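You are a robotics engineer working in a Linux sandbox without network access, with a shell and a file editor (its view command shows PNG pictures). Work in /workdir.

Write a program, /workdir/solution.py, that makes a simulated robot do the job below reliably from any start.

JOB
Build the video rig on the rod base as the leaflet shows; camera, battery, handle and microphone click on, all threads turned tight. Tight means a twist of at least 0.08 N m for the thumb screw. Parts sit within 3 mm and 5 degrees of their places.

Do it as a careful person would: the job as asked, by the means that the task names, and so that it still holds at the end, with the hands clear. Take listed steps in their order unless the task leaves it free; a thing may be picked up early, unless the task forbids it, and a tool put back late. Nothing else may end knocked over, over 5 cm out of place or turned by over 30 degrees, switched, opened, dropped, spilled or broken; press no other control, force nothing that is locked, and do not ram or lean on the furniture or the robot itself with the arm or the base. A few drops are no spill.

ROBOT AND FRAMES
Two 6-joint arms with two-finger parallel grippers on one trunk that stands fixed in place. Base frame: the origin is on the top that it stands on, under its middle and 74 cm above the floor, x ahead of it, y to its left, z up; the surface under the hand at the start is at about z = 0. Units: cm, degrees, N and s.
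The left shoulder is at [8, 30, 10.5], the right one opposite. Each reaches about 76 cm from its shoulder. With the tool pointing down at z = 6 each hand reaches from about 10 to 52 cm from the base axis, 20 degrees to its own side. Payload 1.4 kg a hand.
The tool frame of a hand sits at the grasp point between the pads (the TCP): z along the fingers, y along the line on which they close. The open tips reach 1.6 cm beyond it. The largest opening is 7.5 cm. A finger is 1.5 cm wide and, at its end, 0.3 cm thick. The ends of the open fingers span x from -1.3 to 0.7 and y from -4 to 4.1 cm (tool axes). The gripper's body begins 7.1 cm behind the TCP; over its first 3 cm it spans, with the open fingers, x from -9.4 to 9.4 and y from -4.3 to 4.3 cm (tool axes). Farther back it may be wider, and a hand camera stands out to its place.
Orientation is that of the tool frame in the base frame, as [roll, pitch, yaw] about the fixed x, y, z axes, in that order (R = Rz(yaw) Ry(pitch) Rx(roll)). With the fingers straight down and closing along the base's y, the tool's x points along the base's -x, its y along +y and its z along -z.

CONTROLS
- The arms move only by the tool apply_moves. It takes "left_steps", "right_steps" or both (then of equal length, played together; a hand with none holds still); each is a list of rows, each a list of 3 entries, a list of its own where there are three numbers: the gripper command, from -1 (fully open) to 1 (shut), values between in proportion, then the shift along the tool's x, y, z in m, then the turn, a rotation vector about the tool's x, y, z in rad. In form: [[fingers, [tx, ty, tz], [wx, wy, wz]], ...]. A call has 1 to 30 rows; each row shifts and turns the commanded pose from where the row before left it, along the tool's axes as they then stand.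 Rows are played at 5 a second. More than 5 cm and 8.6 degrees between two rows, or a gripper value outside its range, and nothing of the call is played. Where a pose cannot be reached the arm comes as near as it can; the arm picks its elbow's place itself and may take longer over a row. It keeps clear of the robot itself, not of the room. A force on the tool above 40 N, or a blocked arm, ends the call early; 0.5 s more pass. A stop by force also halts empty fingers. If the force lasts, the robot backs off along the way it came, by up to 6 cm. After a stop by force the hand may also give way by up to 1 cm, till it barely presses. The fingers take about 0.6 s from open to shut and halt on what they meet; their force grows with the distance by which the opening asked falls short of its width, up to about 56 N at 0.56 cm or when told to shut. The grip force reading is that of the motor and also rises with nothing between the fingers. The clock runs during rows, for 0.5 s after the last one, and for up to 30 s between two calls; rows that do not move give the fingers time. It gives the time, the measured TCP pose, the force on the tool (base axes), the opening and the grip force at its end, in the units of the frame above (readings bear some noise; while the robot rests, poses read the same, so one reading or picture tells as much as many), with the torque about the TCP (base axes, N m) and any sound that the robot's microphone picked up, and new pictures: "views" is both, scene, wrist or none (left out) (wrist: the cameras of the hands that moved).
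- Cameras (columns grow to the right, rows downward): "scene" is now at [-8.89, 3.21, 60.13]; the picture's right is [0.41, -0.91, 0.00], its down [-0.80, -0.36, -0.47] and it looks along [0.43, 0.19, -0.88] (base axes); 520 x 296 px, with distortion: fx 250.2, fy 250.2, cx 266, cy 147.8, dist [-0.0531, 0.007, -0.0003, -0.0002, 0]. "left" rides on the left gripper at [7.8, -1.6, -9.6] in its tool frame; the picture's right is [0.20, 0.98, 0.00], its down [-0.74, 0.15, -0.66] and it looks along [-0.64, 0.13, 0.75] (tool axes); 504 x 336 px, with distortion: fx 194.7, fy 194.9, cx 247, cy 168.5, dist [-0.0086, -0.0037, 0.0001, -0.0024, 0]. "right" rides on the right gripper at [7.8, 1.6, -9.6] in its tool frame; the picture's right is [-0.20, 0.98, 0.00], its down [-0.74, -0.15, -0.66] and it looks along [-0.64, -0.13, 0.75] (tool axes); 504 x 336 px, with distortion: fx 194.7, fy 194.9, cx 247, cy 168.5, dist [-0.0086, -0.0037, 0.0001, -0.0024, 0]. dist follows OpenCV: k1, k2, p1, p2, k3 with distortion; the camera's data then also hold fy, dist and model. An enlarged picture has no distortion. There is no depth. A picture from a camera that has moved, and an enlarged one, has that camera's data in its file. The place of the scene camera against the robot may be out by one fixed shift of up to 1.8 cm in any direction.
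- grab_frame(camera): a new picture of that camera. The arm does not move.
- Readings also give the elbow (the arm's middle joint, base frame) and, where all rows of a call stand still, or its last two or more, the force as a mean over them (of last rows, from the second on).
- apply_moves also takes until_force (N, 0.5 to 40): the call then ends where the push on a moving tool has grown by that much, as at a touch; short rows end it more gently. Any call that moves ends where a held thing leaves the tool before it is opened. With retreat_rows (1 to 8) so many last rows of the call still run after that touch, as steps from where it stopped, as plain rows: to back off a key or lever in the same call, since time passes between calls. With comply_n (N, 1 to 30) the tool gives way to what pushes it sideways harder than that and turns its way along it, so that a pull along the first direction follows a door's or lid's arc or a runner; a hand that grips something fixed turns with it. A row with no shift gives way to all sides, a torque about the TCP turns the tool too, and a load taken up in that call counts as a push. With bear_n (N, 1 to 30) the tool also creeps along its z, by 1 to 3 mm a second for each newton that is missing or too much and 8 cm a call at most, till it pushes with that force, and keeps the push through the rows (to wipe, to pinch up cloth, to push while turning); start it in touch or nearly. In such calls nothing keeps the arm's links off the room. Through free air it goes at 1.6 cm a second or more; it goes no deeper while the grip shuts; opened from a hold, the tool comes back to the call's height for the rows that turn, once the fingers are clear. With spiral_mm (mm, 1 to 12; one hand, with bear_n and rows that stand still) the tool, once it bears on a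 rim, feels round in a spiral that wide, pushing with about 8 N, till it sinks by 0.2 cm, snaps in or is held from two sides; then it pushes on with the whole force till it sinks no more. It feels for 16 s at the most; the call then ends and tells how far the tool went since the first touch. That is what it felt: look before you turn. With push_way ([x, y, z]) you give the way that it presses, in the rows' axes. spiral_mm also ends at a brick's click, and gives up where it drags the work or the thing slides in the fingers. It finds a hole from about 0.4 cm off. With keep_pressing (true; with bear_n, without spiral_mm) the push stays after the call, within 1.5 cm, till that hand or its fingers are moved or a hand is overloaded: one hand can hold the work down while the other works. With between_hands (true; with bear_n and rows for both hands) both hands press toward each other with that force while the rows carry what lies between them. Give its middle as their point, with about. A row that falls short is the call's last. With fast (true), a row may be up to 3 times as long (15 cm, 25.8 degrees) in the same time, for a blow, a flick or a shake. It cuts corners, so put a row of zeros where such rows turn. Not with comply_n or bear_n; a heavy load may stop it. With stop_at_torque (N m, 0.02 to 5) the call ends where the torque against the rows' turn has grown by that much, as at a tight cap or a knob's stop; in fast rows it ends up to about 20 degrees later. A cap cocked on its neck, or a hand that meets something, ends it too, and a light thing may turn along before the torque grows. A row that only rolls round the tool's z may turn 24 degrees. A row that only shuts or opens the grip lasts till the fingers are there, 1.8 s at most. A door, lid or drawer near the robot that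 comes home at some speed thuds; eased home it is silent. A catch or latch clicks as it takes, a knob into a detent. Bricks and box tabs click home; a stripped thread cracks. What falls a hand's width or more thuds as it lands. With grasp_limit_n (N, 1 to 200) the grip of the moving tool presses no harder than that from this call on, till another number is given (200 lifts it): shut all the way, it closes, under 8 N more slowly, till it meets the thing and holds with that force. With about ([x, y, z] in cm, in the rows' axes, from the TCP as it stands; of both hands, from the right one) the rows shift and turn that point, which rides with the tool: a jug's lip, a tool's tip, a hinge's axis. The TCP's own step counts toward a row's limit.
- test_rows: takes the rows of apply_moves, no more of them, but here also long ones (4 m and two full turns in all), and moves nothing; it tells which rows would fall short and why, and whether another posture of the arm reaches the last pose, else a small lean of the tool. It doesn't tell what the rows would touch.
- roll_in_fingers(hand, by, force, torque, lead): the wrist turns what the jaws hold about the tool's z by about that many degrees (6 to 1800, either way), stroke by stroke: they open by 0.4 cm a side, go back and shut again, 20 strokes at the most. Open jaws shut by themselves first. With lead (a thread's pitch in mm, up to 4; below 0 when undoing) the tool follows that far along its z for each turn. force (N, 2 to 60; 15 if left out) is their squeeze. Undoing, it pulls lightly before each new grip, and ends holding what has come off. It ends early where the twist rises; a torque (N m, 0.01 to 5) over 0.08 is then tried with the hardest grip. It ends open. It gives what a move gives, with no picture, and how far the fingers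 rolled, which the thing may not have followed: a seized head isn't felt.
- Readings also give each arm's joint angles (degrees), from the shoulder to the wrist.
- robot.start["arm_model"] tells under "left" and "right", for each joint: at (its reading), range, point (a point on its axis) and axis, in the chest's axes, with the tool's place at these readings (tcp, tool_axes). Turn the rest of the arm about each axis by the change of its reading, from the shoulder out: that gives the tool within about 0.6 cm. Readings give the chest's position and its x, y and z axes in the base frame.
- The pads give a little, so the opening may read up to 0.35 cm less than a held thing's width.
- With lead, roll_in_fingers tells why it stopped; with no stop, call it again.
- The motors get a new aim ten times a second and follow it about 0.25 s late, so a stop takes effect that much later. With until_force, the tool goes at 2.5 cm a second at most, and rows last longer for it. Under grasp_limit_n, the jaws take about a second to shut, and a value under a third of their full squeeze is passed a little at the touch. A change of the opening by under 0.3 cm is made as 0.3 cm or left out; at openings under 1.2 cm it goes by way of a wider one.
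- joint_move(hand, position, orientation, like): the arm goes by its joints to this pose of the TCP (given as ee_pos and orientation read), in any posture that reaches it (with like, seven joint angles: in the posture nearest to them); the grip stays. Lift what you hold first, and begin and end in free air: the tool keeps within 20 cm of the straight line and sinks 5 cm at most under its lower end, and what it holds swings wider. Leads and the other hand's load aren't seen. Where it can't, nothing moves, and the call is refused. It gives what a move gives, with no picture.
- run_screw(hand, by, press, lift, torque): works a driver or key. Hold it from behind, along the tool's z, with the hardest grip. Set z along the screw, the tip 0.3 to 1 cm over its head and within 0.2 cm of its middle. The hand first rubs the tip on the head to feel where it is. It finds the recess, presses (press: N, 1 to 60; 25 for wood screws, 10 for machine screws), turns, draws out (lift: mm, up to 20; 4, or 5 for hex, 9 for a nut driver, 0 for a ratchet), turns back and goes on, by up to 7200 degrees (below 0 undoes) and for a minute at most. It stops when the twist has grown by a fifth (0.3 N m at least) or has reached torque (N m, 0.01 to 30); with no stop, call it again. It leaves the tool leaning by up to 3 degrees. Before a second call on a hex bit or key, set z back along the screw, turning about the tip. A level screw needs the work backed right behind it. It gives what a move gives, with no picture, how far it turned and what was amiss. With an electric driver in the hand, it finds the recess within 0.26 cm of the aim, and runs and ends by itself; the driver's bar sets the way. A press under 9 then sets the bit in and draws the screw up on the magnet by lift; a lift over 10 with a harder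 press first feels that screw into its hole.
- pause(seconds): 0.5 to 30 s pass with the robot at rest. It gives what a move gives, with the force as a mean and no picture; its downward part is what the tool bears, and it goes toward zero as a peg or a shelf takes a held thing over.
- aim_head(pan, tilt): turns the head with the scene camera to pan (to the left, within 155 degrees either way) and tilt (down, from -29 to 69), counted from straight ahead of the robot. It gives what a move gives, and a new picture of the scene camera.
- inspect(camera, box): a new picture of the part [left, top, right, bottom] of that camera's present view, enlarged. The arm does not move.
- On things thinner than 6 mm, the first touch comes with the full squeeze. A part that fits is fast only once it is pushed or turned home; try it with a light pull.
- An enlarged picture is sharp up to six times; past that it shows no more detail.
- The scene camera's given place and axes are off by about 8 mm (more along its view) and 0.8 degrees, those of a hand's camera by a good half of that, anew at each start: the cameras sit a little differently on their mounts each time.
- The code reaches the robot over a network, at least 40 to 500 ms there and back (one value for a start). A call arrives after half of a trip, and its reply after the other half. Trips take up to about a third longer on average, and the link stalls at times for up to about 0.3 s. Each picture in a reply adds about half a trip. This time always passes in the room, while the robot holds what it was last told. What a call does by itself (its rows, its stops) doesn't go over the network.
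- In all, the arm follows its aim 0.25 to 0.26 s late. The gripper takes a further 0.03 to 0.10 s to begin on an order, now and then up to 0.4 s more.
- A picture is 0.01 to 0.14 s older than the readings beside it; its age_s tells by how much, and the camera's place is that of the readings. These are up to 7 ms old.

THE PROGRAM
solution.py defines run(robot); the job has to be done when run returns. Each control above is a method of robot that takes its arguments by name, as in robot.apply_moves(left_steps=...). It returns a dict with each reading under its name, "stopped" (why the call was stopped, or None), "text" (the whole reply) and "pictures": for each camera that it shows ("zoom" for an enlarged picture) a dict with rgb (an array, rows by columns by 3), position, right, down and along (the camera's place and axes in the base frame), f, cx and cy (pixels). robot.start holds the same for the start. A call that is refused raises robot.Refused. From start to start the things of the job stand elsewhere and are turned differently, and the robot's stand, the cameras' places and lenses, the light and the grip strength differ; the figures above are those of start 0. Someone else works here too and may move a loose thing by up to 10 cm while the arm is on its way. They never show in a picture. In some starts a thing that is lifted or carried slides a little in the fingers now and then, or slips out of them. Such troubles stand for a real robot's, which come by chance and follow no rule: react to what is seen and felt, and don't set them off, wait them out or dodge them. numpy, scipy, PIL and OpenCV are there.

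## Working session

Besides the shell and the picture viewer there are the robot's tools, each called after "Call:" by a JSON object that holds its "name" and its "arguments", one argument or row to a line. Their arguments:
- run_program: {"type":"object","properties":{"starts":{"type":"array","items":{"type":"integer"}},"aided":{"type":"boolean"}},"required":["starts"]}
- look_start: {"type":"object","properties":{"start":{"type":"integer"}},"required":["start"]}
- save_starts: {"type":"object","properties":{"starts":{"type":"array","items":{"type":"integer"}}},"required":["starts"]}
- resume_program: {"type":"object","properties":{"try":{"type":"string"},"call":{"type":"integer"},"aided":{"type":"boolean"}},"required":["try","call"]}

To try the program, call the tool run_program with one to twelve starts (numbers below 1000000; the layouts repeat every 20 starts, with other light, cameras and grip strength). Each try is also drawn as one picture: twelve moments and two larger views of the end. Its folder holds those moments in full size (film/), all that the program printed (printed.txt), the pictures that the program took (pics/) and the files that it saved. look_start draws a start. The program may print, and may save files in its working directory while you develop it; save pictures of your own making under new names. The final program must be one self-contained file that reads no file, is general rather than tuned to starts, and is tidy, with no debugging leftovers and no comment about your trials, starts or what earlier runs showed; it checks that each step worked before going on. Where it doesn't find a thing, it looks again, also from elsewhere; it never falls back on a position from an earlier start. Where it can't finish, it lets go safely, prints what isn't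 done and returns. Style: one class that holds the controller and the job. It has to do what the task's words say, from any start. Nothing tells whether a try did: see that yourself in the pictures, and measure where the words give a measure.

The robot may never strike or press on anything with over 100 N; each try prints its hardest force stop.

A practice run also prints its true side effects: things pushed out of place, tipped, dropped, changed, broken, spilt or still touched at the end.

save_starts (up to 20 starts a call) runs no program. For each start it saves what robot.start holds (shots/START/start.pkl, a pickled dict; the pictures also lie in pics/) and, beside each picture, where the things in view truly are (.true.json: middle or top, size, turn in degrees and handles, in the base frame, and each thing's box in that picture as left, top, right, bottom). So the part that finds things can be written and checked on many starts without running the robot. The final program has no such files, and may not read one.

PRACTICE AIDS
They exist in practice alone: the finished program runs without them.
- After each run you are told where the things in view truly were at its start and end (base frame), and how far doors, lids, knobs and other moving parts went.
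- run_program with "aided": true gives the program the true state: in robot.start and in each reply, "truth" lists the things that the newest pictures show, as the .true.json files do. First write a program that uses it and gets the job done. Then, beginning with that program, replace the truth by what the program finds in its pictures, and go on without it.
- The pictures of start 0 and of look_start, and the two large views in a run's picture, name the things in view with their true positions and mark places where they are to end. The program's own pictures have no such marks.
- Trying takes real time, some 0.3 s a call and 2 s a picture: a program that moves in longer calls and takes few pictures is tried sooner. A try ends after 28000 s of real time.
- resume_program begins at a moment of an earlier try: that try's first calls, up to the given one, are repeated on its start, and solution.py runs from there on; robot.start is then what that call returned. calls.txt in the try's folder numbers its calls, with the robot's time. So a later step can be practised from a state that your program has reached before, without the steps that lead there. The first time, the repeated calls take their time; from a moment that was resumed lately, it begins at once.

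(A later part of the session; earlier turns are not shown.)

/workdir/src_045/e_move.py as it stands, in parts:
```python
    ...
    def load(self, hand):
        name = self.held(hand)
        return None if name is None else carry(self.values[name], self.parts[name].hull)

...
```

```bash
cd /workdir; cat src/g_hands.py
```

```text
    # ------------------------------------------------------------ taking and leaving

    def regard(self, camera, name, carrier="bench", least=0.6):
        """Look closely at a part and at what is around it; tells whether the part was seen."""
        view = self.take(camera, self.outline_of(name, 2.0), 6.0 if camera == "scene" else 3.0)
        self.observe_bench(view)
        if carrier in PARTS:
            self.observe(view, carrier)
        slips = (0.4, 6), (1.2, 15)
        if name in self.entered and self.entered[name].to.depth > 2:
            slips = [(0.1 + shift * np.abs(self.entered[name].to.out), 3) for shift, _ in slips]
        return self.observe(view, name, least, 2, slips) is not None

    def seize(self, name, move):
        """Close a hand on a part."""
        hand, kind = move.hand, self.parts[name]

        def tool(back):
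            return self.pose(name) @ move.grasp @ frame(-back * Z)
        self.set_fingers(hand, kind.opening(move.width))
        self.travel(hand, self.joints_for(hand, tool(APPROACH), 16))
        for back in (2.0, 0.0):
            self.doubt(name, 0.1, 0.5)
            before = tool(0)
            if not self.regard(hand, name) or max(np.divide(apart(before, tool(0)), (1.5, 20))) > 1:
                raise RuntimeError(f"the {name} is not where it was")
            self.slide(hand, self.within_reach(hand, tool(back), 8), 0.6, 16)
        self.settle(hand, self.within_reach(hand, tool(0), 8), 0.1)
        self.set_fingers(hand, 0, grasp_limit_n=200)
        if abs(self.opening(hand) + 0.1 - move.width) > 0.3 + 0.05 * move.width:
            self.set_fingers(hand, kind.opening(move.width))
            raise RuntimeError(f"the fingers did not close on the {name}")
        self.attach(name, hand)
        offset = to_twist(self.values[name] @ move.grasp) * [1, 0, 1, 0, 1, 0]
        self.add(name, hand, from_twist(offset) @ inverse(move.grasp), looseness(kind, np.eye(4), 0.12, 2.5))

    def pick(self, name, move):
        """Take a part from where it lies or from the other hand."""
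        giver = self.parents[name]
        self.seize(name, move)
        if giver in HANDS:
            self.set_fingers(giver, self.parts[name].opening(self.opening(giver) + 0.1))
            self.withdraw(giver)
        else:
            self.slide(move.hand, shifted(self.pose(move.hand), 3.5 * Z), 0.6, 16)

    def withdraw(self, hand):
        self.slide(hand, self.pose(hand) @ frame(-APPROACH * Z), 0.8, 16)

    def hand_over(self, name, move):
        """Hold a part out and take it with the other hand."""
        giver = self.parents[name]
        self.travel(giver, self.meeting(name, giver, inverse(self.values[name]), move.grasp))
        self.doubt(name, 0.15, 2.5)
        for camera in (giver, "scene"):
            self.regard(camera, name)
        self.pick(name, move)

    def tool_at(self, name, move, gap):
        """The tool's pose that holds a part so many cm short of its place."""
        place = move.to
        return shifted(self.pose(place.carrier) @ place.offset @ move.turn, gap * place.out) @ inverse(self.values[name])

    def gap(self, name, move):
        """How many cm a part is short of its place."""
        place = move.to
        error = self.pose(name) - self.pose(place.carrier) @ place.offset @ move.turn
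        return error[:3] @ np.r_[self.model(name).middle, 1] @ place.out

    def review(self, name, hand, carrier="bench"):
        """Look at a part and its place with both cameras; tells whether the part was seen."""
        self.observe_bench(self.take(hand))
        return any([self.regard(camera, name, carrier) for camera in (hand, "scene")])

    def line_up(self, name, move, gap, tolerance, aside=np.zeros(3)):
        """Bring the front of a held part right before its opening."""
        points = self.parts[name].model.points
        ahead = points @ (move.to.out @ self.pose(name)[:3, :3])
        self.settle(move.hand, shifted(self.tool_at(name, move, move.to.depth + gap), aside), tolerance,
                    carry(self.values[name], points[ahead < ahead.min() + 0.3]), move.to.out)

    def enter(self, name, move):
        """Ease the front of a held part into its opening; where it catches, look again and try beside that."""
        hand, place = move.hand, move.to
        first = unit(np.cross(place.out, X))
        for radius, angle in zip((0, 0, 0) + 6 * (0.13,), np.radians(np.arange(9) * 120 + np.arange(9) // 6 * 60)):
            aside = radius * (np.cos(angle) * first + np.sin(angle) * np.cross(place.out, first))
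            self.line_up(name, move, 0.35, 0.06, aside)
            if self.advance(name, move, place.depth - 0.65, 0.2, aside) < place.depth - min(0.3, place.depth / 4):
                return
            self.relax(hand)
            self.doubt(name, 0.05, 1.5)
            self.review(name, move.hand, move.to.carrier)
            self.slide(hand, self.tool_at(name, move, place.depth + 0.5), 0.4)
        raise RuntimeError(f"the {name} did not go in")

    def relax(self, hand):
        """Take the aim back to where the arm is, so that it no longer pushes."""
        lags = np.linspace(self.lag[hand], np.zeros(6), int(np.abs(self.lag[hand]).sum() / 0.05) + 3)[1:31]
        self.play(hand, *self.rows(hand, np.array(len(lags) * [self.joints(hand)]), lags))

    def put(self, name, move):
        """Set a held part down at a place, or fit it there."""
        self.present(name, move)
        if move.to.depth:
            self.enter(name, move)
        if move.to.step:
            self.entered[name] = move
        self.finish(name, move)
        self.leave(name, move)

    def finish(self, name, move, allowance=0.0):
        """Take a part that has entered its place the rest of the way."""
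        hand, kind = move.hand, PARTS[name]
        if kind == "screw" and move.to.step:
            return self.screw_in(name, move)
        if move.to.depth > 2:
            self.deepen(name, move)
        if kind in ("support", "hood") and move.to.step:
            aim = allowance
            for _ in range(5):
                self.advance(name, move, aim, 0.4)
                self.doubt(name, 0.03, 0.3)
                self.regard(hand, name)
                if abs(self.gap(name, move) - allowance) < 0.07:
                    break
                aim = np.clip(aim - self.gap(name, move) + allowance, allowance - 1, allowance + 1)
        else:
            self.advance(name, move, -0.8 if kind == "rod" and move.to.step else -0.3 if move.to.depth else -0.45, 0.5)

    def deepen(self, name, move):
        """Feed a part in bit by bit; where it sticks, ease off and see how it lies."""
        if PARTS[name] in ("green", "orange"):
            self.set_fingers(move.hand, 0, grasp_limit_n=6)
        for _ in range(12):
            aim = max(self.gap(name, move) - 1.3, 0)
            if self.advance(name, move, aim, 0.4) > aim + 0.6:
                self.relax(move.hand)
                self.doubt(name, 0.1, 2.0)
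                self.review(name, move.hand, move.to.carrier)
                self.advance(name, move, min(self.gap(name, move) + 0.5, move.to.depth - 0.6), 0.3)
            elif aim < 0.4:
                return
        raise RuntimeError(f"the {name} sticks")

    def screw_in(self, name, move):
        """Run a thumb screw down stroke by stroke, then have its twist measured."""
        hand, kind = move.hand, self.parts[name]
        turns = frame(axes=turn(2, np.radians(np.arange(0, 360, 7.5))) @ turn(1, np.pi))
        for stroke in range(30):
            seat = (self.pose("base") @ move.to.offset)[:3, 3]
            middle = seat * [1, 1, 0] + (self.pose(name)[2, 3] + 1.85) * Z
            postures = self.joints_for(hand, shifted(turns, middle))
            order = np.argsort(postures[:, 5])
            free = (leeway(postures[order]) > 3) & (self.room(hand, postures[order], 3.0, [name]) > 0.3)
            now = np.abs(postures[order, 5] - self.joints(hand)[5]).argmin()
            free[now] = True
            order = order[free & (np.cumsum(~free) == np.cumsum(~free)[now])][:30]
            self.drive(hand, postures[order][postures[order, 5] <= self.joints(hand)[5] + 0.07][::-1])
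            self.set_fingers(hand, 0, grasp_limit_n=20)
            path = self.joints_for(hand, shifted(turns[order], middle - np.outer(np.linspace(0.1, 0.25, len(order)), Z)))
            resisted = self.play(hand, *self.rows(hand, path, np.sign(np.gradient(path, axis=0)) * FRICTION_LAG), stop_at_torque=0.1)
            resisted = resisted or self.lag[hand][5] > np.radians(1)
            if stroke == 0:
                self.add(name, "base", shifted(move.to.offset, (middle - seat - 1.85) * Z), looseness(kind, np.eye(4), 0.05, 2))
            self.set_fingers(hand, 3.0)
            self.doubt(name, (0.02, 0.02, 0.1), 0.5)
            if not self.regard(hand, name):
                raise RuntimeError(f"the {name} is not in its hole")
            if self.gap(name, move) < (0.15 if resisted else 0) and self.tighten(hand, postures[order]):
                return self.fastened.add(name)
        raise RuntimeError(f"the {name} did not come tight")

    def tighten(self, hand, postures):
        """Tells whether the twist rose well above what counts as tight."""
        now = np.abs(postures[:, 5] - self.joints(hand)[5]).argmin()
        self.drive(hand, postures[np.linspace(now, len(postures) // 3, abs(now - len(postures) // 3) + 1).astype(int)])
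        self.settle(hand, self.values["stand"] @ skeleton(hand, postures[len(postures) // 3])[2] @ self.values[hand], 0.1)
        reply = self.note(self.robot.roll_in_fingers(hand=hand, by=120, force=15, torque=0.14, lead=0.8))
        self.lag[hand] = np.zeros(6)
        self.set_fingers(hand, 3.0, grasp_limit_n=200)
        return "rose to the torque" in (reply["stopped"] or "")

    def present(self, name, move):
        hand, place = move.hand, move.to
        self.travel(hand, self.joints_for(hand, self.tool_at(name, move, place.depth + 1.5)))
        self.doubt(name, 0.15, 2.5)
        self.review(name, move.hand, move.to.carrier)
        self.line_up(name, move, 0.7, 1.0)
        self.review(name, move.hand, move.to.carrier)

    def leave(self, name, move):
        """Let go of a part at its place and see where it has come to rest."""
        hand, place, kind = move.hand, move.to, self.parts[name]
        if self.held(hand):
            self.relax(hand)
            pose = shifted(place.offset @ move.turn, self.gap(name, move) * place.out)
            play = (0.04 + 0.2 * np.abs(place.out), 0.7) if place.depth > 2 else (0.15, 2.5)
            self.add(name, place.carrier, pose, looseness(kind, pose, *play))
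            self.set_fingers(hand, 0, grasp_limit_n=3)
            self.set_fingers(hand, kind.opening(move.width))
        self.withdraw(hand)
        if not self.review(name, move.hand, move.to.carrier):
            raise RuntimeError(f"the {name} did not stay where it was put")

    def advance(self, name, move, gap, step, aside=np.zeros(3)):
        """Ease a held part toward its place, and give the gap that is left."""
        self.shake(move.hand, self.line(move.hand, shifted(self.tool_at(name, move, gap), aside), step), 1.4, 5)
        return self.gap(name, move)

    def goal(self, step):
        kind, carrier, at, way = STEPS[step]
        return make_place(self.pose(carrier) @ frame(at), unit(way), np.linalg.norm(way), final=True, carrier=carrier,
                          offset=frame(at), step=step, steepness=-0.999 if kind == "screw" else 0.5)

    def pressing_pose(self, name, spot, opening, tried):
        """The hand and the tool's pose that press on a spot with the least bending of the arm."""
        yaw, lean, side = np.radians(corners(np.arange(-180, 180, 15), np.arange(-45, 46, 5), np.arange(-45, 46, 5))).T
        axes = turn(2, yaw) @ turn(1, np.pi - lean) @ turn(0, side)
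        if opening:
            axes = axes[np.abs(axes[:, :, 1] @ self.pose(name)[:3, 0]) > 0.995]
        tools, offers = frame(spot - axes @ FINGERTIP, axes), []
        for hand in HANDS:
            joints, above = self.joints_for(hand, tools), self.joints_for(hand, shifted(tools, 2.5 * Z))
            lags = lags_for(hand, joints, FINGERTIP, -30 * Z)
            costs = np.degrees(np.abs(lags).max(1)) + 40 * (1 + axes[:, 2, 2])
            costs += 2 * np.linalg.norm(above - self.joints(hand), axis=1) + 30 * tried.count(hand)
            order = np.argsort(costs)
            order = order[np.min([leeway(at[order]) for at in (joints, above, joints + lags)], 0) > 0.5][:150]
            if len(order):
                clear = ((self.room(hand, joints[order], opening, [name], None, 1.0, False) > 0.6)
                         & (self.room(hand, self.joints_for(hand, shifted(tools[order], 0.4 * Z)), opening, (), None, 1.0, False) > 0.1))
                offers += [(costs[index], hand, tools[index]) for index in order[clear][:1]]
        if not offers:
            raise RuntimeError(f"no way to press on the {name}")
        return min(offers, key=lambda offer: offer[0])[1:]

    def click(self, name, tried):
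        """Press a part straight down with the fingertips, harder and harder, till it is heard to snap."""
        point, opening = PRESS_POINTS[name]
        hand, tool = self.pressing_pose(name, carry(self.pose(name), np.array([point]))[0], opening, tried)
        tried.append(hand)
        held_at = inverse(self.pose(name)) @ tool
        self.travel(hand, self.joints_for(hand, shifted(tool, 2.5 * Z)))
        self.set_fingers(hand, opening, grasp_limit_n=200)
        self.review(name, hand)
        tool = self.pose(name) @ held_at
        self.settle(hand, shifted(tool, 0.6 * Z), 0.1, FINGERTIP[None], Z)
        self.shake(hand, self.line(hand, shifted(tool, -0.8 * Z), 0.3), 1.4, 5)
        posture, touch, force = self.joints(hand), self.pose(hand), 4
        while name not in self.fastened and force < 34 and np.linalg.norm((self.pose(hand) - touch)[:2, 3]) < 1.0:
            self.push(hand, posture, np.r_[np.linspace(force, force + 5, 4), 2 * [force + 5]])
            force += 5
        self.push(hand, posture, np.linspace(force, 0, 8))
        self.slide(hand, shifted(self.pose(hand), 2.5 * Z), 0.6, 16)
        self.doubt(name, 0.15, 1.0)
        self.review(name, hand)

    def push(self, hand, posture, forces):
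        lags = np.outer(forces, lags_for(hand, posture, FINGERTIP, -Z))
        lags *= np.minimum(1, np.where(lags > 0, UPPER - posture, posture - LOWER).clip(0.01) / np.abs(lags).clip(1e-6)).min(1)[:, None]
        self.play(hand, *self.rows(hand, np.array(len(forces) * [posture]), lags))
```

```bash
cd /workdir; cat src/h_job.py; cat dev/hooks.py; cat dev/x5.py
```

```text
    # ------------------------------------------------------------ the job

    def prepare(self):
        """Clear the view, find everything and learn the arms' errors."""
        for hand in HANDS:
            now = self.joints(hand)
            self.glide(hand, [now, raised(now), raised(parked(hand)), parked(hand)])
        self.find_bench()
        self.search(self.tiles(), self.missing())
        self.headroom = 7.0 * bool(self.missing())
        for hand in HANDS:
            self.calibrate(hand)
        self.margin, self.headroom = 1.5, 0.0
        self.free_base()
        self.look_around()

    def look_around(self):
        """Look from above with the hands' cameras for the parts that are still missing."""
        for x, y in ((14, 2), (14, 26), (14, -22), (-3, -22), (-3, 28), (8, 44), (8, -36), (-12, 2), (2, 12), (2, -10)):
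            hand = "left" if y > self.values["stand"][1, 3] else "right"
            if not self.missing() or any(map(self.held, HANDS)):
                break
            self.park(HANDS[hand == "left"])
            self.headroom = 10.0
            try:
                seen = self.peer(hand, np.array([x, y, 1.0]), 30) is not None
            finally:
                self.headroom = 0.0
            if seen:
                view = self.take(hand)
                self.observe_bench(view)
                self.search([view], self.missing())

    def survey(self):
        """Check that the loose parts still lie where they were, and find those that do not."""
        for hand in HANDS:
            if self.held(hand) is None:
                self.park(hand)
        views, before = self.tiles(), self.missing()
        for view in views:
            self.observe_bench(view, [((0.4, 0.4, 0.01), (0.1, 0.1, 3)), ((3, 3, 0.01), (0.1, 0.1, 12))])
        for name in self.loose():
            if self.shows("scene", name) > 0.5 and not any(self.match(view, name, 0.8) for view in views):
                self.doubt(name, 0.1, 1.0)
                if not self.regard("scene", name, least=0.75):
                    self.forget(name)
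        self.search(views, self.missing())
        if set(self.missing()) - set(before):
            self.look_around()

    def bring(self, name, goals):
        """Take a part to one of its goals, planning anew after each grasp."""
        for _ in range(12):
            moves = self.plan(name, goals)
            if not moves:
                raise RuntimeError(f"no way to move the {name}")
            self.doing = name, moves[0]
            if self.parents[name] != moves[0].hand:
                self.pick(name, moves[0])
            elif moves[0].to is None:
                self.doing = name, moves[1]
                self.hand_over(name, moves[1])
            else:
                self.put(name, moves[0])
                if moves[0].to.final:
                    return
        raise RuntimeError(f"the {name} took too many grasps")

    def set_aside(self, name):
        self.bring(name, self.free_places(name, final=True))

    def fetch(self, step):
        """Bring the handiest part for a step to its place, after clearing what is in its way."""
        def spares():
            return [name for name in self.parts if PARTS.get(name) == STEPS[step][0] and name not in self.placed.values()]
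        for name in filter(None, map(self.held, HANDS)):
            if name not in spares() or self.in_the_way(name, self.goal(step)):
                self.set_aside(name)
        if not spares():
            self.look_around()
        for _ in range(6):
            names = [name for name in spares() if self.parents[name] in HANDS] or spares()
            if not names:
                raise RuntimeError(f"the {step} was not found")
            goal = self.goal(step)
            plans = {name: self.plan(name, [goal]) for name in names}
            name = min(names, key=lambda name: plans[name][0].total if plans[name] else np.inf)
            blockers = self.in_the_way(name, goal)
            if plans[name] and not blockers:
                return self.bring(name, [goal])
            near = self.neighbours(name, goal)
            blockers = blockers or [other for other in near if self.plan(name, [goal], [other])][:1] or near
            if self.parents[name] in HANDS:
                self.set_aside(name)
            movable = (other for other in blockers + near if self.plan(other, self.free_places(other, final=True)))
            other = next(movable, None)
            if other is None:
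                break
            self.set_aside(other)
        raise RuntimeError(f"no way to bring the {step} to its place")

    def error(self, name):
        """How far a part is from its place, as a share of what is allowed."""
        kind, move = self.parts[name], self.entered[name]
        pose, goal = self.pose(name), self.pose(move.to.carrier) @ move.to.offset @ move.turn
        distance = np.linalg.norm((pose - goal)[:3] @ np.r_[kind.model.middle, 1])
        if kind.axis is None:
            return max(distance / 0.3, apart(pose, goal)[1] / 5)
        return max(distance / 0.3, np.degrees(np.linalg.norm((pose - goal)[:3, kind.axis])) / 5)

    def adjust(self, name):
        """Take hold of a part that is in its opening again, till it sits where it should."""
        move, allowance = self.entered[name], 0.0
        for _ in range(4):
            if self.parents[name] not in HANDS:
                if self.error(name) < 0.7 and (PARTS[name] != "screw" or name in self.fastened):
                    return
                self.doing = name, move
                self.seize(name, move)
            self.finish(name, move, allowance)
            self.leave(name, move)
            allowance = np.clip(allowance - 0.7 * self.gap(name, move), -0.5, 0.5)
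        if self.error(name) > 1:
            raise RuntimeError(f"the {name} does not sit in its place")

    def fit(self, step):
        """Do one step of the leaflet, or what is left of it."""
        def begun():
            return next((name for name, move in self.entered.items() if move.to.step == step), None)
        if begun() is None:
            self.survey()
            self.fetch(step)
        name, tried = begun(), []
        if name in PRESS_POINTS:
            if self.parents[name] in HANDS:
                self.finish(name, self.entered[name])
                self.leave(name, self.entered[name])
            while name not in self.fastened:
                if len(tried) == 3 or self.error(name) > 2:
                    del self.entered[name]
                    raise RuntimeError(f"the {name} did not click on")
                self.click(name, tried)
        else:
            self.adjust(name)
        self.placed[step] = name

    def recover(self):
        """After a mishap, stop pushing, see what the hands still hold, and get clear."""
        name, move = self.doing
        for hand in HANDS:
            if np.abs(self.lag[hand]).max() > 0.02:
                self.relax(hand)
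        if name in self.parts:
            distance, angle = apart(self.parts[name].spins[:, None] @ move.grasp, self.parts[name].grasps)
            self.mishaps[name] = self.mishaps.get(name, 0) + 1.2 * np.any((distance < 1.5) & (angle < 17), 0)
        for hand in HANDS:
            held = self.held(hand)
            if held and (self.opening(hand) < 0.2 or self.grip[hand] < 1):
                self.attach(held, "bench")
                self.doubt(held, 0.5, 8)
                if not self.review(held, hand):
                    self.forget(held)
            elif held:
                self.set_fingers(hand, 0, grasp_limit_n=200)
                self.doubt(held, 0.3, 5)
                self.review(held, hand)
            if self.held(hand) is None and np.abs(self.joints(hand) - parked(hand)).max() > 0.2:
                self.set_fingers(hand, min(self.opening(hand) + 1.0, WIDEST))
                self.back_off(hand)
        for name, move in list(self.entered.items()):
            if name not in self.placed.values() and self.gap(name, move) > move.to.depth:
                del self.entered[name]

    def back_off(self, hand):
        try:
            self.withdraw(hand)
        except RuntimeError:
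            self.relax(hand)

    def persist(self, action, *arguments):
        """Try something a few times, recovering in between; tells whether it worked."""
        for attempt in range(7):
            try:
                if attempt:
                    self.recover()
                action(*arguments)
                return True
            except (RuntimeError, self.robot.Refused) as trouble:
                print(f"Trouble: {trouble}.")
        return False

    def look_over(self):
        """See the parts that are only slid on once more, and put right what has shifted."""
        for hand in HANDS:
            self.park(hand)
        for name in ("hood", "green filter", "orange filter"):
            self.doubt(name, 0.15, 1.0)
            self.regard("scene", name)
            self.adjust(name)

    def stand_down(self):
        """Set down what the hands hold and take them clear."""
        for name in filter(None, map(self.held, HANDS)):
            if name in self.entered:
                self.leave(name, self.entered[name])
            else:
                self.set_aside(name)
        for hand in HANDS:
            self.park(hand)

    def build(self):
        if self.persist(self.prepare) and all(self.persist(self.fit, step) for step in STEPS):
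            if not self.persist(self.look_over):
                print("Not done: the hood or a filter does not sit in its place.")
        self.persist(self.stand_down)
        left = [step for step in STEPS if step not in self.placed]
        print("Not done: " + ", ".join(left) + "." if left else "The rig is built.")


def run(robot):
    RigBuilder(robot).build()
import pickle, os, time, sys, glob
np.set_printoptions(suppress=True, linewidth=170, precision=2)
class Tap:
    def __init__(s, robot):
        s.last = robot.start; s.r, s.n, s.log, s.start, s.Refused, s.truth, s.pics = robot, 0, [], robot.start, robot.Refused, {}, 0
        s.keep(robot.start)
    def keep(s, r):
        for t in r.get('truth') or []:
            if 'centre' in t: s.truth.setdefault(t['name'], []).append(t)
    def __getattr__(s, name):
        def call(**k):
            r = getattr(s.r, name)(**k); s.n += 1; s.pics += len(r.get('pictures') or {})
            s.log.append((s.n, name, k, {a: b for a, b in r.items() if a not in ('pictures',)}))
            s.keep(r); s.last = r
            return r
        return call
def overlay(view, items, label, size=420):
    im = np.uint8(255 * (view.image.clip(0, 255) / 255) ** .7)
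    im = cv2.resize(im, None, fx=2, fy=2, interpolation=cv2.INTER_CUBIC)[..., ::-1].copy()
    for px, f in items:
        for p, k in zip(px, f):
            cv2.circle(im, tuple(np.int32(((p + .5) * 2 - .5) * 8)), 10, (255, 255, 0) if k < 0 else (0, 255, 0) if k > .5 else (255, 0, 255), -1, cv2.LINE_AA, 3)
    cv2.putText(im, label[:70], (4, 22), 0, .7, (255, 0, 0), 2, cv2.LINE_AA)
    return im
class Dev(RigBuilder):
    verbose = 1
    def __init__(s, robot, resume=None):
        tap = Tap(robot); os.makedirs('ov', exist_ok=True); os.makedirs('ck', exist_ok=True)
        s.out = open('log.txt', 'w', buffering=1); s.t0 = time.time()
        if resume:
            s.entered, s.fastened, s.headroom, s.doing = {}, set(), 0.0, (None, None)
            d = pickle.load(open(resume, 'rb')); tap.n = d.pop('n'); s.__dict__.update(d); s.robot = tap
            s.lenses = {k: dict(v, rgb=np.zeros(v['rgb'], np.uint8)) if isinstance(v['rgb'], tuple) else v for k, v in s.lenses.items()}
            s.kinds = kinds_of_parts(); s.parts = {n: s.kinds[PARTS[n]] for n in s.parts if n != 'base'}
            s.stand, s.keep_out = stand_shape(), keep_out_shape(); s.free_base()
            if 'base' not in s.slots:
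                s.add('base', 'bench', np.eye(4), np.zeros((6, 6)))
                for n, m in s.entered.items():
                    if m.to.carrier == 'bench': m.to.carrier = s.parents[n] = 'base'
            s.building_room = shape([box(both(7), (-12, 27), (0, 20), "white")], 5)
        else: RigBuilder.__init__(s, tap)
    def log(s, *a): print(f"[{s.robot.n} {s.reply['t']:.0f}s {time.time()-s.t0:.0f}r]", *a, file=s.out)
    def checkpoint(s, tag):
        d = {k: v for k, v in s.__dict__.items() if k not in ('robot', 'kinds', 'bench', 'stand', 'keep_out', 'furniture', 'building_room', 'out', 't0', 'quiet')}
        d['parts'] = list(s.parts); d['n'] = s.robot.n
        d['lenses'] = {k: dict(v, rgb=np.shape(v['rgb'])) for k, v in s.lenses.items()}; d['reply'] = dict(s.reply, pictures={})
        pickle.dump(d, open(f'ck/{s.robot.n}.pkl', 'wb'))
        if tag: s.log('CHECKPOINT', tag)
    def put(s, name, move):
        s.move, s.name = move, name; s.log('PUT', name, move.hand, move.to.step, to_twist(move.to.pose)); return RigBuilder.put(s, name, move)
    def pick(s, name, move):
        s.move, s.name = move, name; s.log('PICK', name, move.hand, 'w', move.width, 'grasp', move.grasp[:3, 3], move.grasp[:3, 2]); return RigBuilder.pick(s, name, move)
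    def truth(s, word):
        return [(t['centre'], t['yaw'], t['tilt']) for t in s.robot.last.get('truth') or [] if word in t['name']]
    def finish_log(s):
        s.checkpoint('end')
        pickle.dump(s.robot.log, open('calls.pkl', 'wb')); s.log('END pics', s.robot.pics)
    def take(s, *a, **k):
        v = RigBuilder.take(s, *a, **k); v.n = s.robot.n; v.items = []; v.label = f'{v.n} {v.camera}'
        if v.camera in HANDS:
            d = np.linalg.norm(v.given[:3, 3] - (s.tool_reading(v.camera) @ frame((7.8, -1.6 * SIDE[v.camera], -9.6)))[:3, 3])
            if d > .2: s.log(f'  STILL MOVING {d:.2f}')
        return v
    def observe(s, view, name, *a, **k):
        cam = view.camera + ' camera'; before = s.relation(name, cam)[0]; m = s.model(name)
        fit = RigBuilder.observe(s, view, name, *a, **k)
        after = s.relation(name, cam)[0]
        d = np.linalg.norm(carry(after, m.middle[None]) - carry(before, m.middle[None]))
        if not hasattr(view, 'items'): view.items = []; view.n = s.robot.n; view.label = ''
        if fit:
            pc = pieces_in_view(view, m, after, s.screen(view.camera, name)); off = np.abs(np.sum((project(view, carry(after, fit.pieces.at)) - project(view, carry(fit.pose, fit.pieces.at))) * fit.pieces.normal, 1)).mean()
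            s.log(f'  see {view.camera}:{name} share {fit.share:.2f} n {fit.count} surprise {fit.surprise:.1f} moved {d:.2f}cm {apart(before, after)[1]:.1f}deg off {off:.1f}px' + (f' colour {colour_match(view, m, fit.pose, s.screen(view.camera, name)):.2f}' if name in s.parts else ''))
            view.items.append((project(view, carry(after, fit.pieces.at)), fit.found))
        else:
            pc = pieces_in_view(view, m, after, s.screen(view.camera, name))
            s.log(f'  see {view.camera}:{name} FAILED n {len(pc.at)}'); view.items.append((pc.pixel, np.full(len(pc.at), -1)))
        view.label += f' {name}' + ('' if fit else '!')
        cv2.imwrite(f'ov/{view.n:04d}.jpg', overlay(view, view.items, view.label))
        return fit
    def identify(s, view, name, near, reach):
        ok = RigBuilder.identify(s, view, name, near, reach)
        s.log('identify', name, np.array(near), ok, to_twist(s.pose(name)) if ok else '')
        if not ok: cv2.imwrite(f'ov/{view.n:04d}.jpg', overlay(view, [], f'{view.n} no {name}'))
        return ok
    def set_fingers(s, *a, **k):
        if s.margin < 2: s.checkpoint('')
        s.quiet = True
        try: RigBuilder.set_fingers(s, *a, **k)
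        finally: s.quiet = False
    quiet = False
    def push(s, hand, posture, forces):
        RigBuilder.push(s, hand, posture, forces); s.log('  push', forces[-1], s.reply[hand + '_contact_force'], s.pose(hand)[:3, 3], np.degrees(s.lag[hand]))
    def play(s, hand, rows, aim, **o):
        if s.margin < 2 and not s.quiet: s.checkpoint('')
        try: return RigBuilder.play(s, hand, rows, aim, **o)
        finally:
            r = s.reply; extra = s.extra()
            if s.verbose > 1 or o or extra or not np.any([row[1] for row in rows]): s.log('  play', hand, len(rows), {k: np.round(v, 2).tolist() for k, v in o.items()}, 'lag', np.degrees(aim - s.motors[hand]), 'F', r[hand + '_contact_force'], 'w', r[hand + '_grip_width'], extra)
    def leave(s, name, move):
        try: RigBuilder.leave(s, name, move)
        finally: s.log('LEFT', name, to_twist(s.pose(name)), 'off', np.array(apart(s.pose(name), s.pose(move.to.carrier) @ move.to.offset @ move.turn)), s.truth(name.rstrip(' 12').split()[-1 if 'filter' not in name else 0]))
    def fit(s, step):
        s.checkpoint('STEP ' + step); RigBuilder.fit(s, step); name = s.placed[step]
        s.log('DONE', step, name, f'error {s.error(name):.2f}', s.truth(name.rstrip(' 12').split()[-1 if 'filter' not in name else 0]))
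    def persist(s, action, *arguments):
        def wrapped(*a):
            try: action(*a)
            except (RuntimeError, s.robot.Refused) as e:
                import traceback; s.log('TROUBLE', e, [f.name for f in traceback.extract_tb(e.__traceback__)][1:]); s.checkpoint('trouble'); s.troubles = getattr(s, 'troubles', 0) + 1
                if s.troubles > s.patience: raise SystemError('patience')
                raise
        return RigBuilder.persist(s, wrapped, *arguments)
    patience = 99
    def recover(s):
        try: RigBuilder.recover(s)
        except (RuntimeError, s.robot.Refused) as e: s.log('TROUBLE IN RECOVER', e); raise
    def forget(s, name): s.log('FORGET', name); RigBuilder.forget(s, name)
    def extra(s): return [l for l in s.reply['text'].split('\n') if not l.startswith(('t:', 'left_', 'right_', 'chest', 'head', 'left joints', 'right joints', 'stops so far'))]
    def advance(s, name, move, gap, *a, **k):
        g = RigBuilder.advance(s, name, move, gap, *a, **k); h = move.hand; e = s.pose(h) @ inverse(s.tool_at(name, move, g))
        s.log(f'  advance to {gap:.2f} got {g:.2f} lag', np.degrees(s.lag[h]), 'F', s.reply[h + '_contact_force'], 'side', (s.pose(h) - s.tool_at(name, move, g))[:3, 3], np.degrees(to_twist(e)[3:])); return g
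    def settle(s, hand, tool, tolerance, points=np.zeros((1, 3)), *a):
        n = s.robot.n; RigBuilder.settle(s, hand, tool, tolerance, points, *a); e = carry(s.pose(hand), points) - carry(tool, points)
        s.log(f'  settle in {s.robot.n-n}', e.mean(0), f'{np.linalg.norm(e, axis=1).max():.2f}')
    def route(s, hand, goal):
        t = time.time(); p = RigBuilder.route(s, hand, goal); s.log(f'  route {hand} {len(p)} nodes {time.time()-t:.1f}s to', np.degrees(goal).round()); return p
    def plan(s, name, *a, **k):
        t = time.time(); p = RigBuilder.plan(s, name, *a, **k)
        s.log(f'PLAN {name} {time.time()-t:.1f}s', show_plan(s, name, p)); return p
def show_plan(j, name, p):
    if not p: return 'FAIL'
    lean = lambda T: int(np.degrees(np.arccos(-T[2, 2])))
    return f'{lean(j.pose(name) @ p[0].grasp)}>' + ' '.join(m.hand[0] + ('H' if m.to is None else ('' if m.to.final else 'S' if m.to.depth else 'T') + str(lean(m.to.pose @ m.turn @ m.grasp))) for m in p) + f':{p[0].total-REGRASP*len(p):.1f}'
def run(robot):
    j=Dev(robot);j.patience=9
    try: j.build()
    finally: j.finish_log()
```

```bash
cd /workdir; cat dev/t29.py | head -40; python3 - <<'E'
import pickle,glob,collections
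c=collections.Counter(); st=collections.Counter(); w=[]
for f in sorted(glob.glob('runs/045_*/calls.pkl')):
    L=pickle.load(open(f,'rb'))
    for n,name,k,r in L:
        if r.get('heard'): c[str(r['heard'])]+=1
        if r.get('stopped'): st[r['stopped'][:90]]+=1
        if name=='apply_moves':
            for h in('left','right'):
                if h+'_steps' in k and k[h+'_steps'][-1][0]==1 and r[h+'_grip_width']<0.7: w.append(round(r[h+'_grip_width'],2))
print(c);print(st);print(sorted(collections.Counter(w).items()))
E
```

```text
import pickle,sys,glob,collections,os
from core import *
np.set_printoptions(suppress=True,linewidth=200,precision=2)
def rd(r,h): return frame(r[h+'_ee_pos'],Rotation.from_euler('xyz',r[h+'_orientation'],degrees=True).as_matrix())
data=collections.defaultdict(list)
for f in sorted(glob.glob('/workdir/runs/045*/calls.pkl')):
    log=pickle.load(open(f,'rb'));d0=os.path.dirname(f)
    st=pickle.load(open(f'/workdir/shots/{f.split("start")[1].split("/")[0]}/start.pkl','rb'))
    cmd={h:rd(st,h) for h in HANDS};txt=open(d0+'/log.txt').read()
    for n,name,k,r in log:
        if name=='apply_moves':
            h='left' if 'left_steps' in k else 'right'
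            for g,t,w in k[h+'_steps']: cmd[h]=cmd[h]@from_twist(np.r_[np.array(t)*100,w])
            if r['stopped']: cmd[h]=rd(r,h);continue
            import re
            if re.search(rf'\[{n} [^\]]*\]\s+settle',txt) and os.path.exists(f'{d0}/ck/{n-1}.pkl'):
                c=pickle.load(open(f'{d0}/ck/{n-1}.pkl','rb'))
                held=[p for p in c['parts'] if c['parents'][p]==h]
                q=solve_arm(h,rd(r,h));dq=solve_arm(h,cmd[h])-q
                data[PARTS[held[0]] if held else None].append((h,q,dq,c['values'][held[0]] if held else np.eye(4),f[18:24],n))
        elif name=='roll_in_fingers': cmd[k['hand']]=rd(r,k['hand'])
K=1/np.array([80,80,80,10,10,10])/YIELD_PER_NEWTON_METRE
kinds=kinds_of_parts()
for kind,rows in data.items():
    A=[];b=[]
    mid=kinds[kind].model.middle if kind else np.zeros(3)
    for h,q,dq,T,*_ in rows:
        base=lags_for(h,q,carry(T,mid[None])[0],Z)*K
        A.append(np.c_[base,np.array([lags_for(h,q,carry(T,(mid+e)[None])[0],Z)*K-base for e in np.eye(3)]).T]);b.append(dq)
    A=np.vstack(A);b=np.concatenate(b)
    w=np.linalg.lstsq(A[:,:1],b,rcond=None)[0];x=np.linalg.lstsq(A,b,rcond=None)[0]
    print(kind,len(rows),'W',w,'res',np.degrees((b-A[:,:1]@w).reshape(-1,6).std(0)),'| W',round(x[0],2),'com',mid+x[1:]/x[0],'mid',mid,'res',np.degrees((b-A@x).reshape(-1,6).std(0)))
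    if kind in(None,'camera'):
        for (h,q,dq,T,s,n) in rows[:: max(1,len(rows)//14)]: print('   ',s,n,h,np.degrees(dq))
Counter({'snap': 9, 'pop': 1})
Counter({'the twist at the wrist rose to the torque asked for': 9, 'stopped in row 10 (right hand): the arm was blocked; the commanded pose is now the measure': 4, 'stopped in row 6 (right hand): the arm was blocked (hand on something outside); the comman': 4, 'stopped in row 29 (left hand): the torque grew by the amount asked; the commanded pose is ': 1, 'stopped in row 6 (left hand): the held thing left the tool; the commanded pose is now the ': 1, 'stopped in row 3 (left hand): the torque grew by the amount asked; the commanded pose is n': 1, 'stopped in row 6 (left hand): the torque grew by the amount asked; the commanded pose is n': 1, 'stopped in row 8 (left hand): the held thing left the tool; the commanded pose is now the ': 1})
[(0.0, 101), (0.23, 1), (0.3, 2), (0.32, 12), (0.51, 17), (0.52, 35), (0.56, 188), (0.57, 23), (0.59, 1), (0.6, 1)]
```

```bash
cd /workdir/dev; grep -c YIELD_PER core.py; python3 t29.py 2>&1 | grep -v '^   ' | cut -c1-260
```

```text
2
None 121 W [0.04] res [0.64 1.06 2.12 2.25 0.66 0.83] | W -0.58 com [  5.     3.39 -32.35] mid [0. 0. 0.] res [0.64 1.05 2.12 2.25 0.68 0.84]
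rod 53 W [0.25] res [0.24 0.25 0.35 0.41 0.25 0.36] | W 0.46 com [ 5.94 -3.66 13.26] mid [0. 0. 0.] res [0.24 0.25 0.36 0.37 0.25 0.35]
support 16 W [-1.51] res [0.27 0.56 2.91 3.54 0.64 0.24] | W -0.56 com [ -15.62   24.81 -755.71] mid [0.   0.   1.99] res [0.27 0.5  3.   2.95 1.07 0.32]
hood 63 W [-0.08] res [0.68 1.42 2.07 2.02 0.68 0.78] | W -0.09 com [ -133.35     8.88 -1194.58] mid [0.   3.17 5.23] res [0.68 1.42 2.09 1.96 0.72 0.86]
screw 54 W [0.03] res [0.28 0.27 0.45 0.43 0.16 0.37] | W 0.12 com [16.83 -4.93  1.92] mid [ 0.   -0.    0.05] res [0.28 0.27 0.45 0.41 0.17 0.37]
camera 12 W [4.86] res [0.21 1.   1.23 0.64 0.36 0.45] | W 5.82 com [-1.01  1.42 29.92] mid [-0.    3.85  3.25] res [0.21 1.02 1.19 0.38 0.17 0.38]
green 5 W [0.29] res [0.28 1.53 1.62 0.33 0.31 0.81] | W 0.51 com [ -31.52   36.   -670.91] mid [0.   0.   4.69] res [0.28 1.54 1.62 0.4  0.3  0.55]
orange 9 W [0.49] res [0.13 1.1  1.51 0.87 0.24 0.64] | W 2.11 com [-8.66 -0.58 55.99] mid [0.   0.   4.69] res [0.13 1.16 1.52 0.65 0.24 0.55]
battery 4 W [3.31] res [0.22 0.39 0.13 0.27 0.46 0.29] | W 3.71 com [-0.49 -1.82 -9.13] mid [0. 0. 3.] res [0.22 0.39 0.14 0.25 0.44 0.24]
handle 4 W [0.81] res [0.43 1.55 2.05 0.46 0.31 0.32] | W 1.63 com [ 10.09   0.45 211.49] mid [0.   0.   2.36] res [0.43 1.47 2.11 0.14 0.04 0.1 ]
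microphone 6 W [1.42] res [0.09 0.72 0.63 1.24 0.4  0.51] | W 1.28 com [ 0.09 -3.77 70.45] mid [-0.   -0.64  1.61] res [0.09 0.71 0.65 1.22 0.41 0.37]
```

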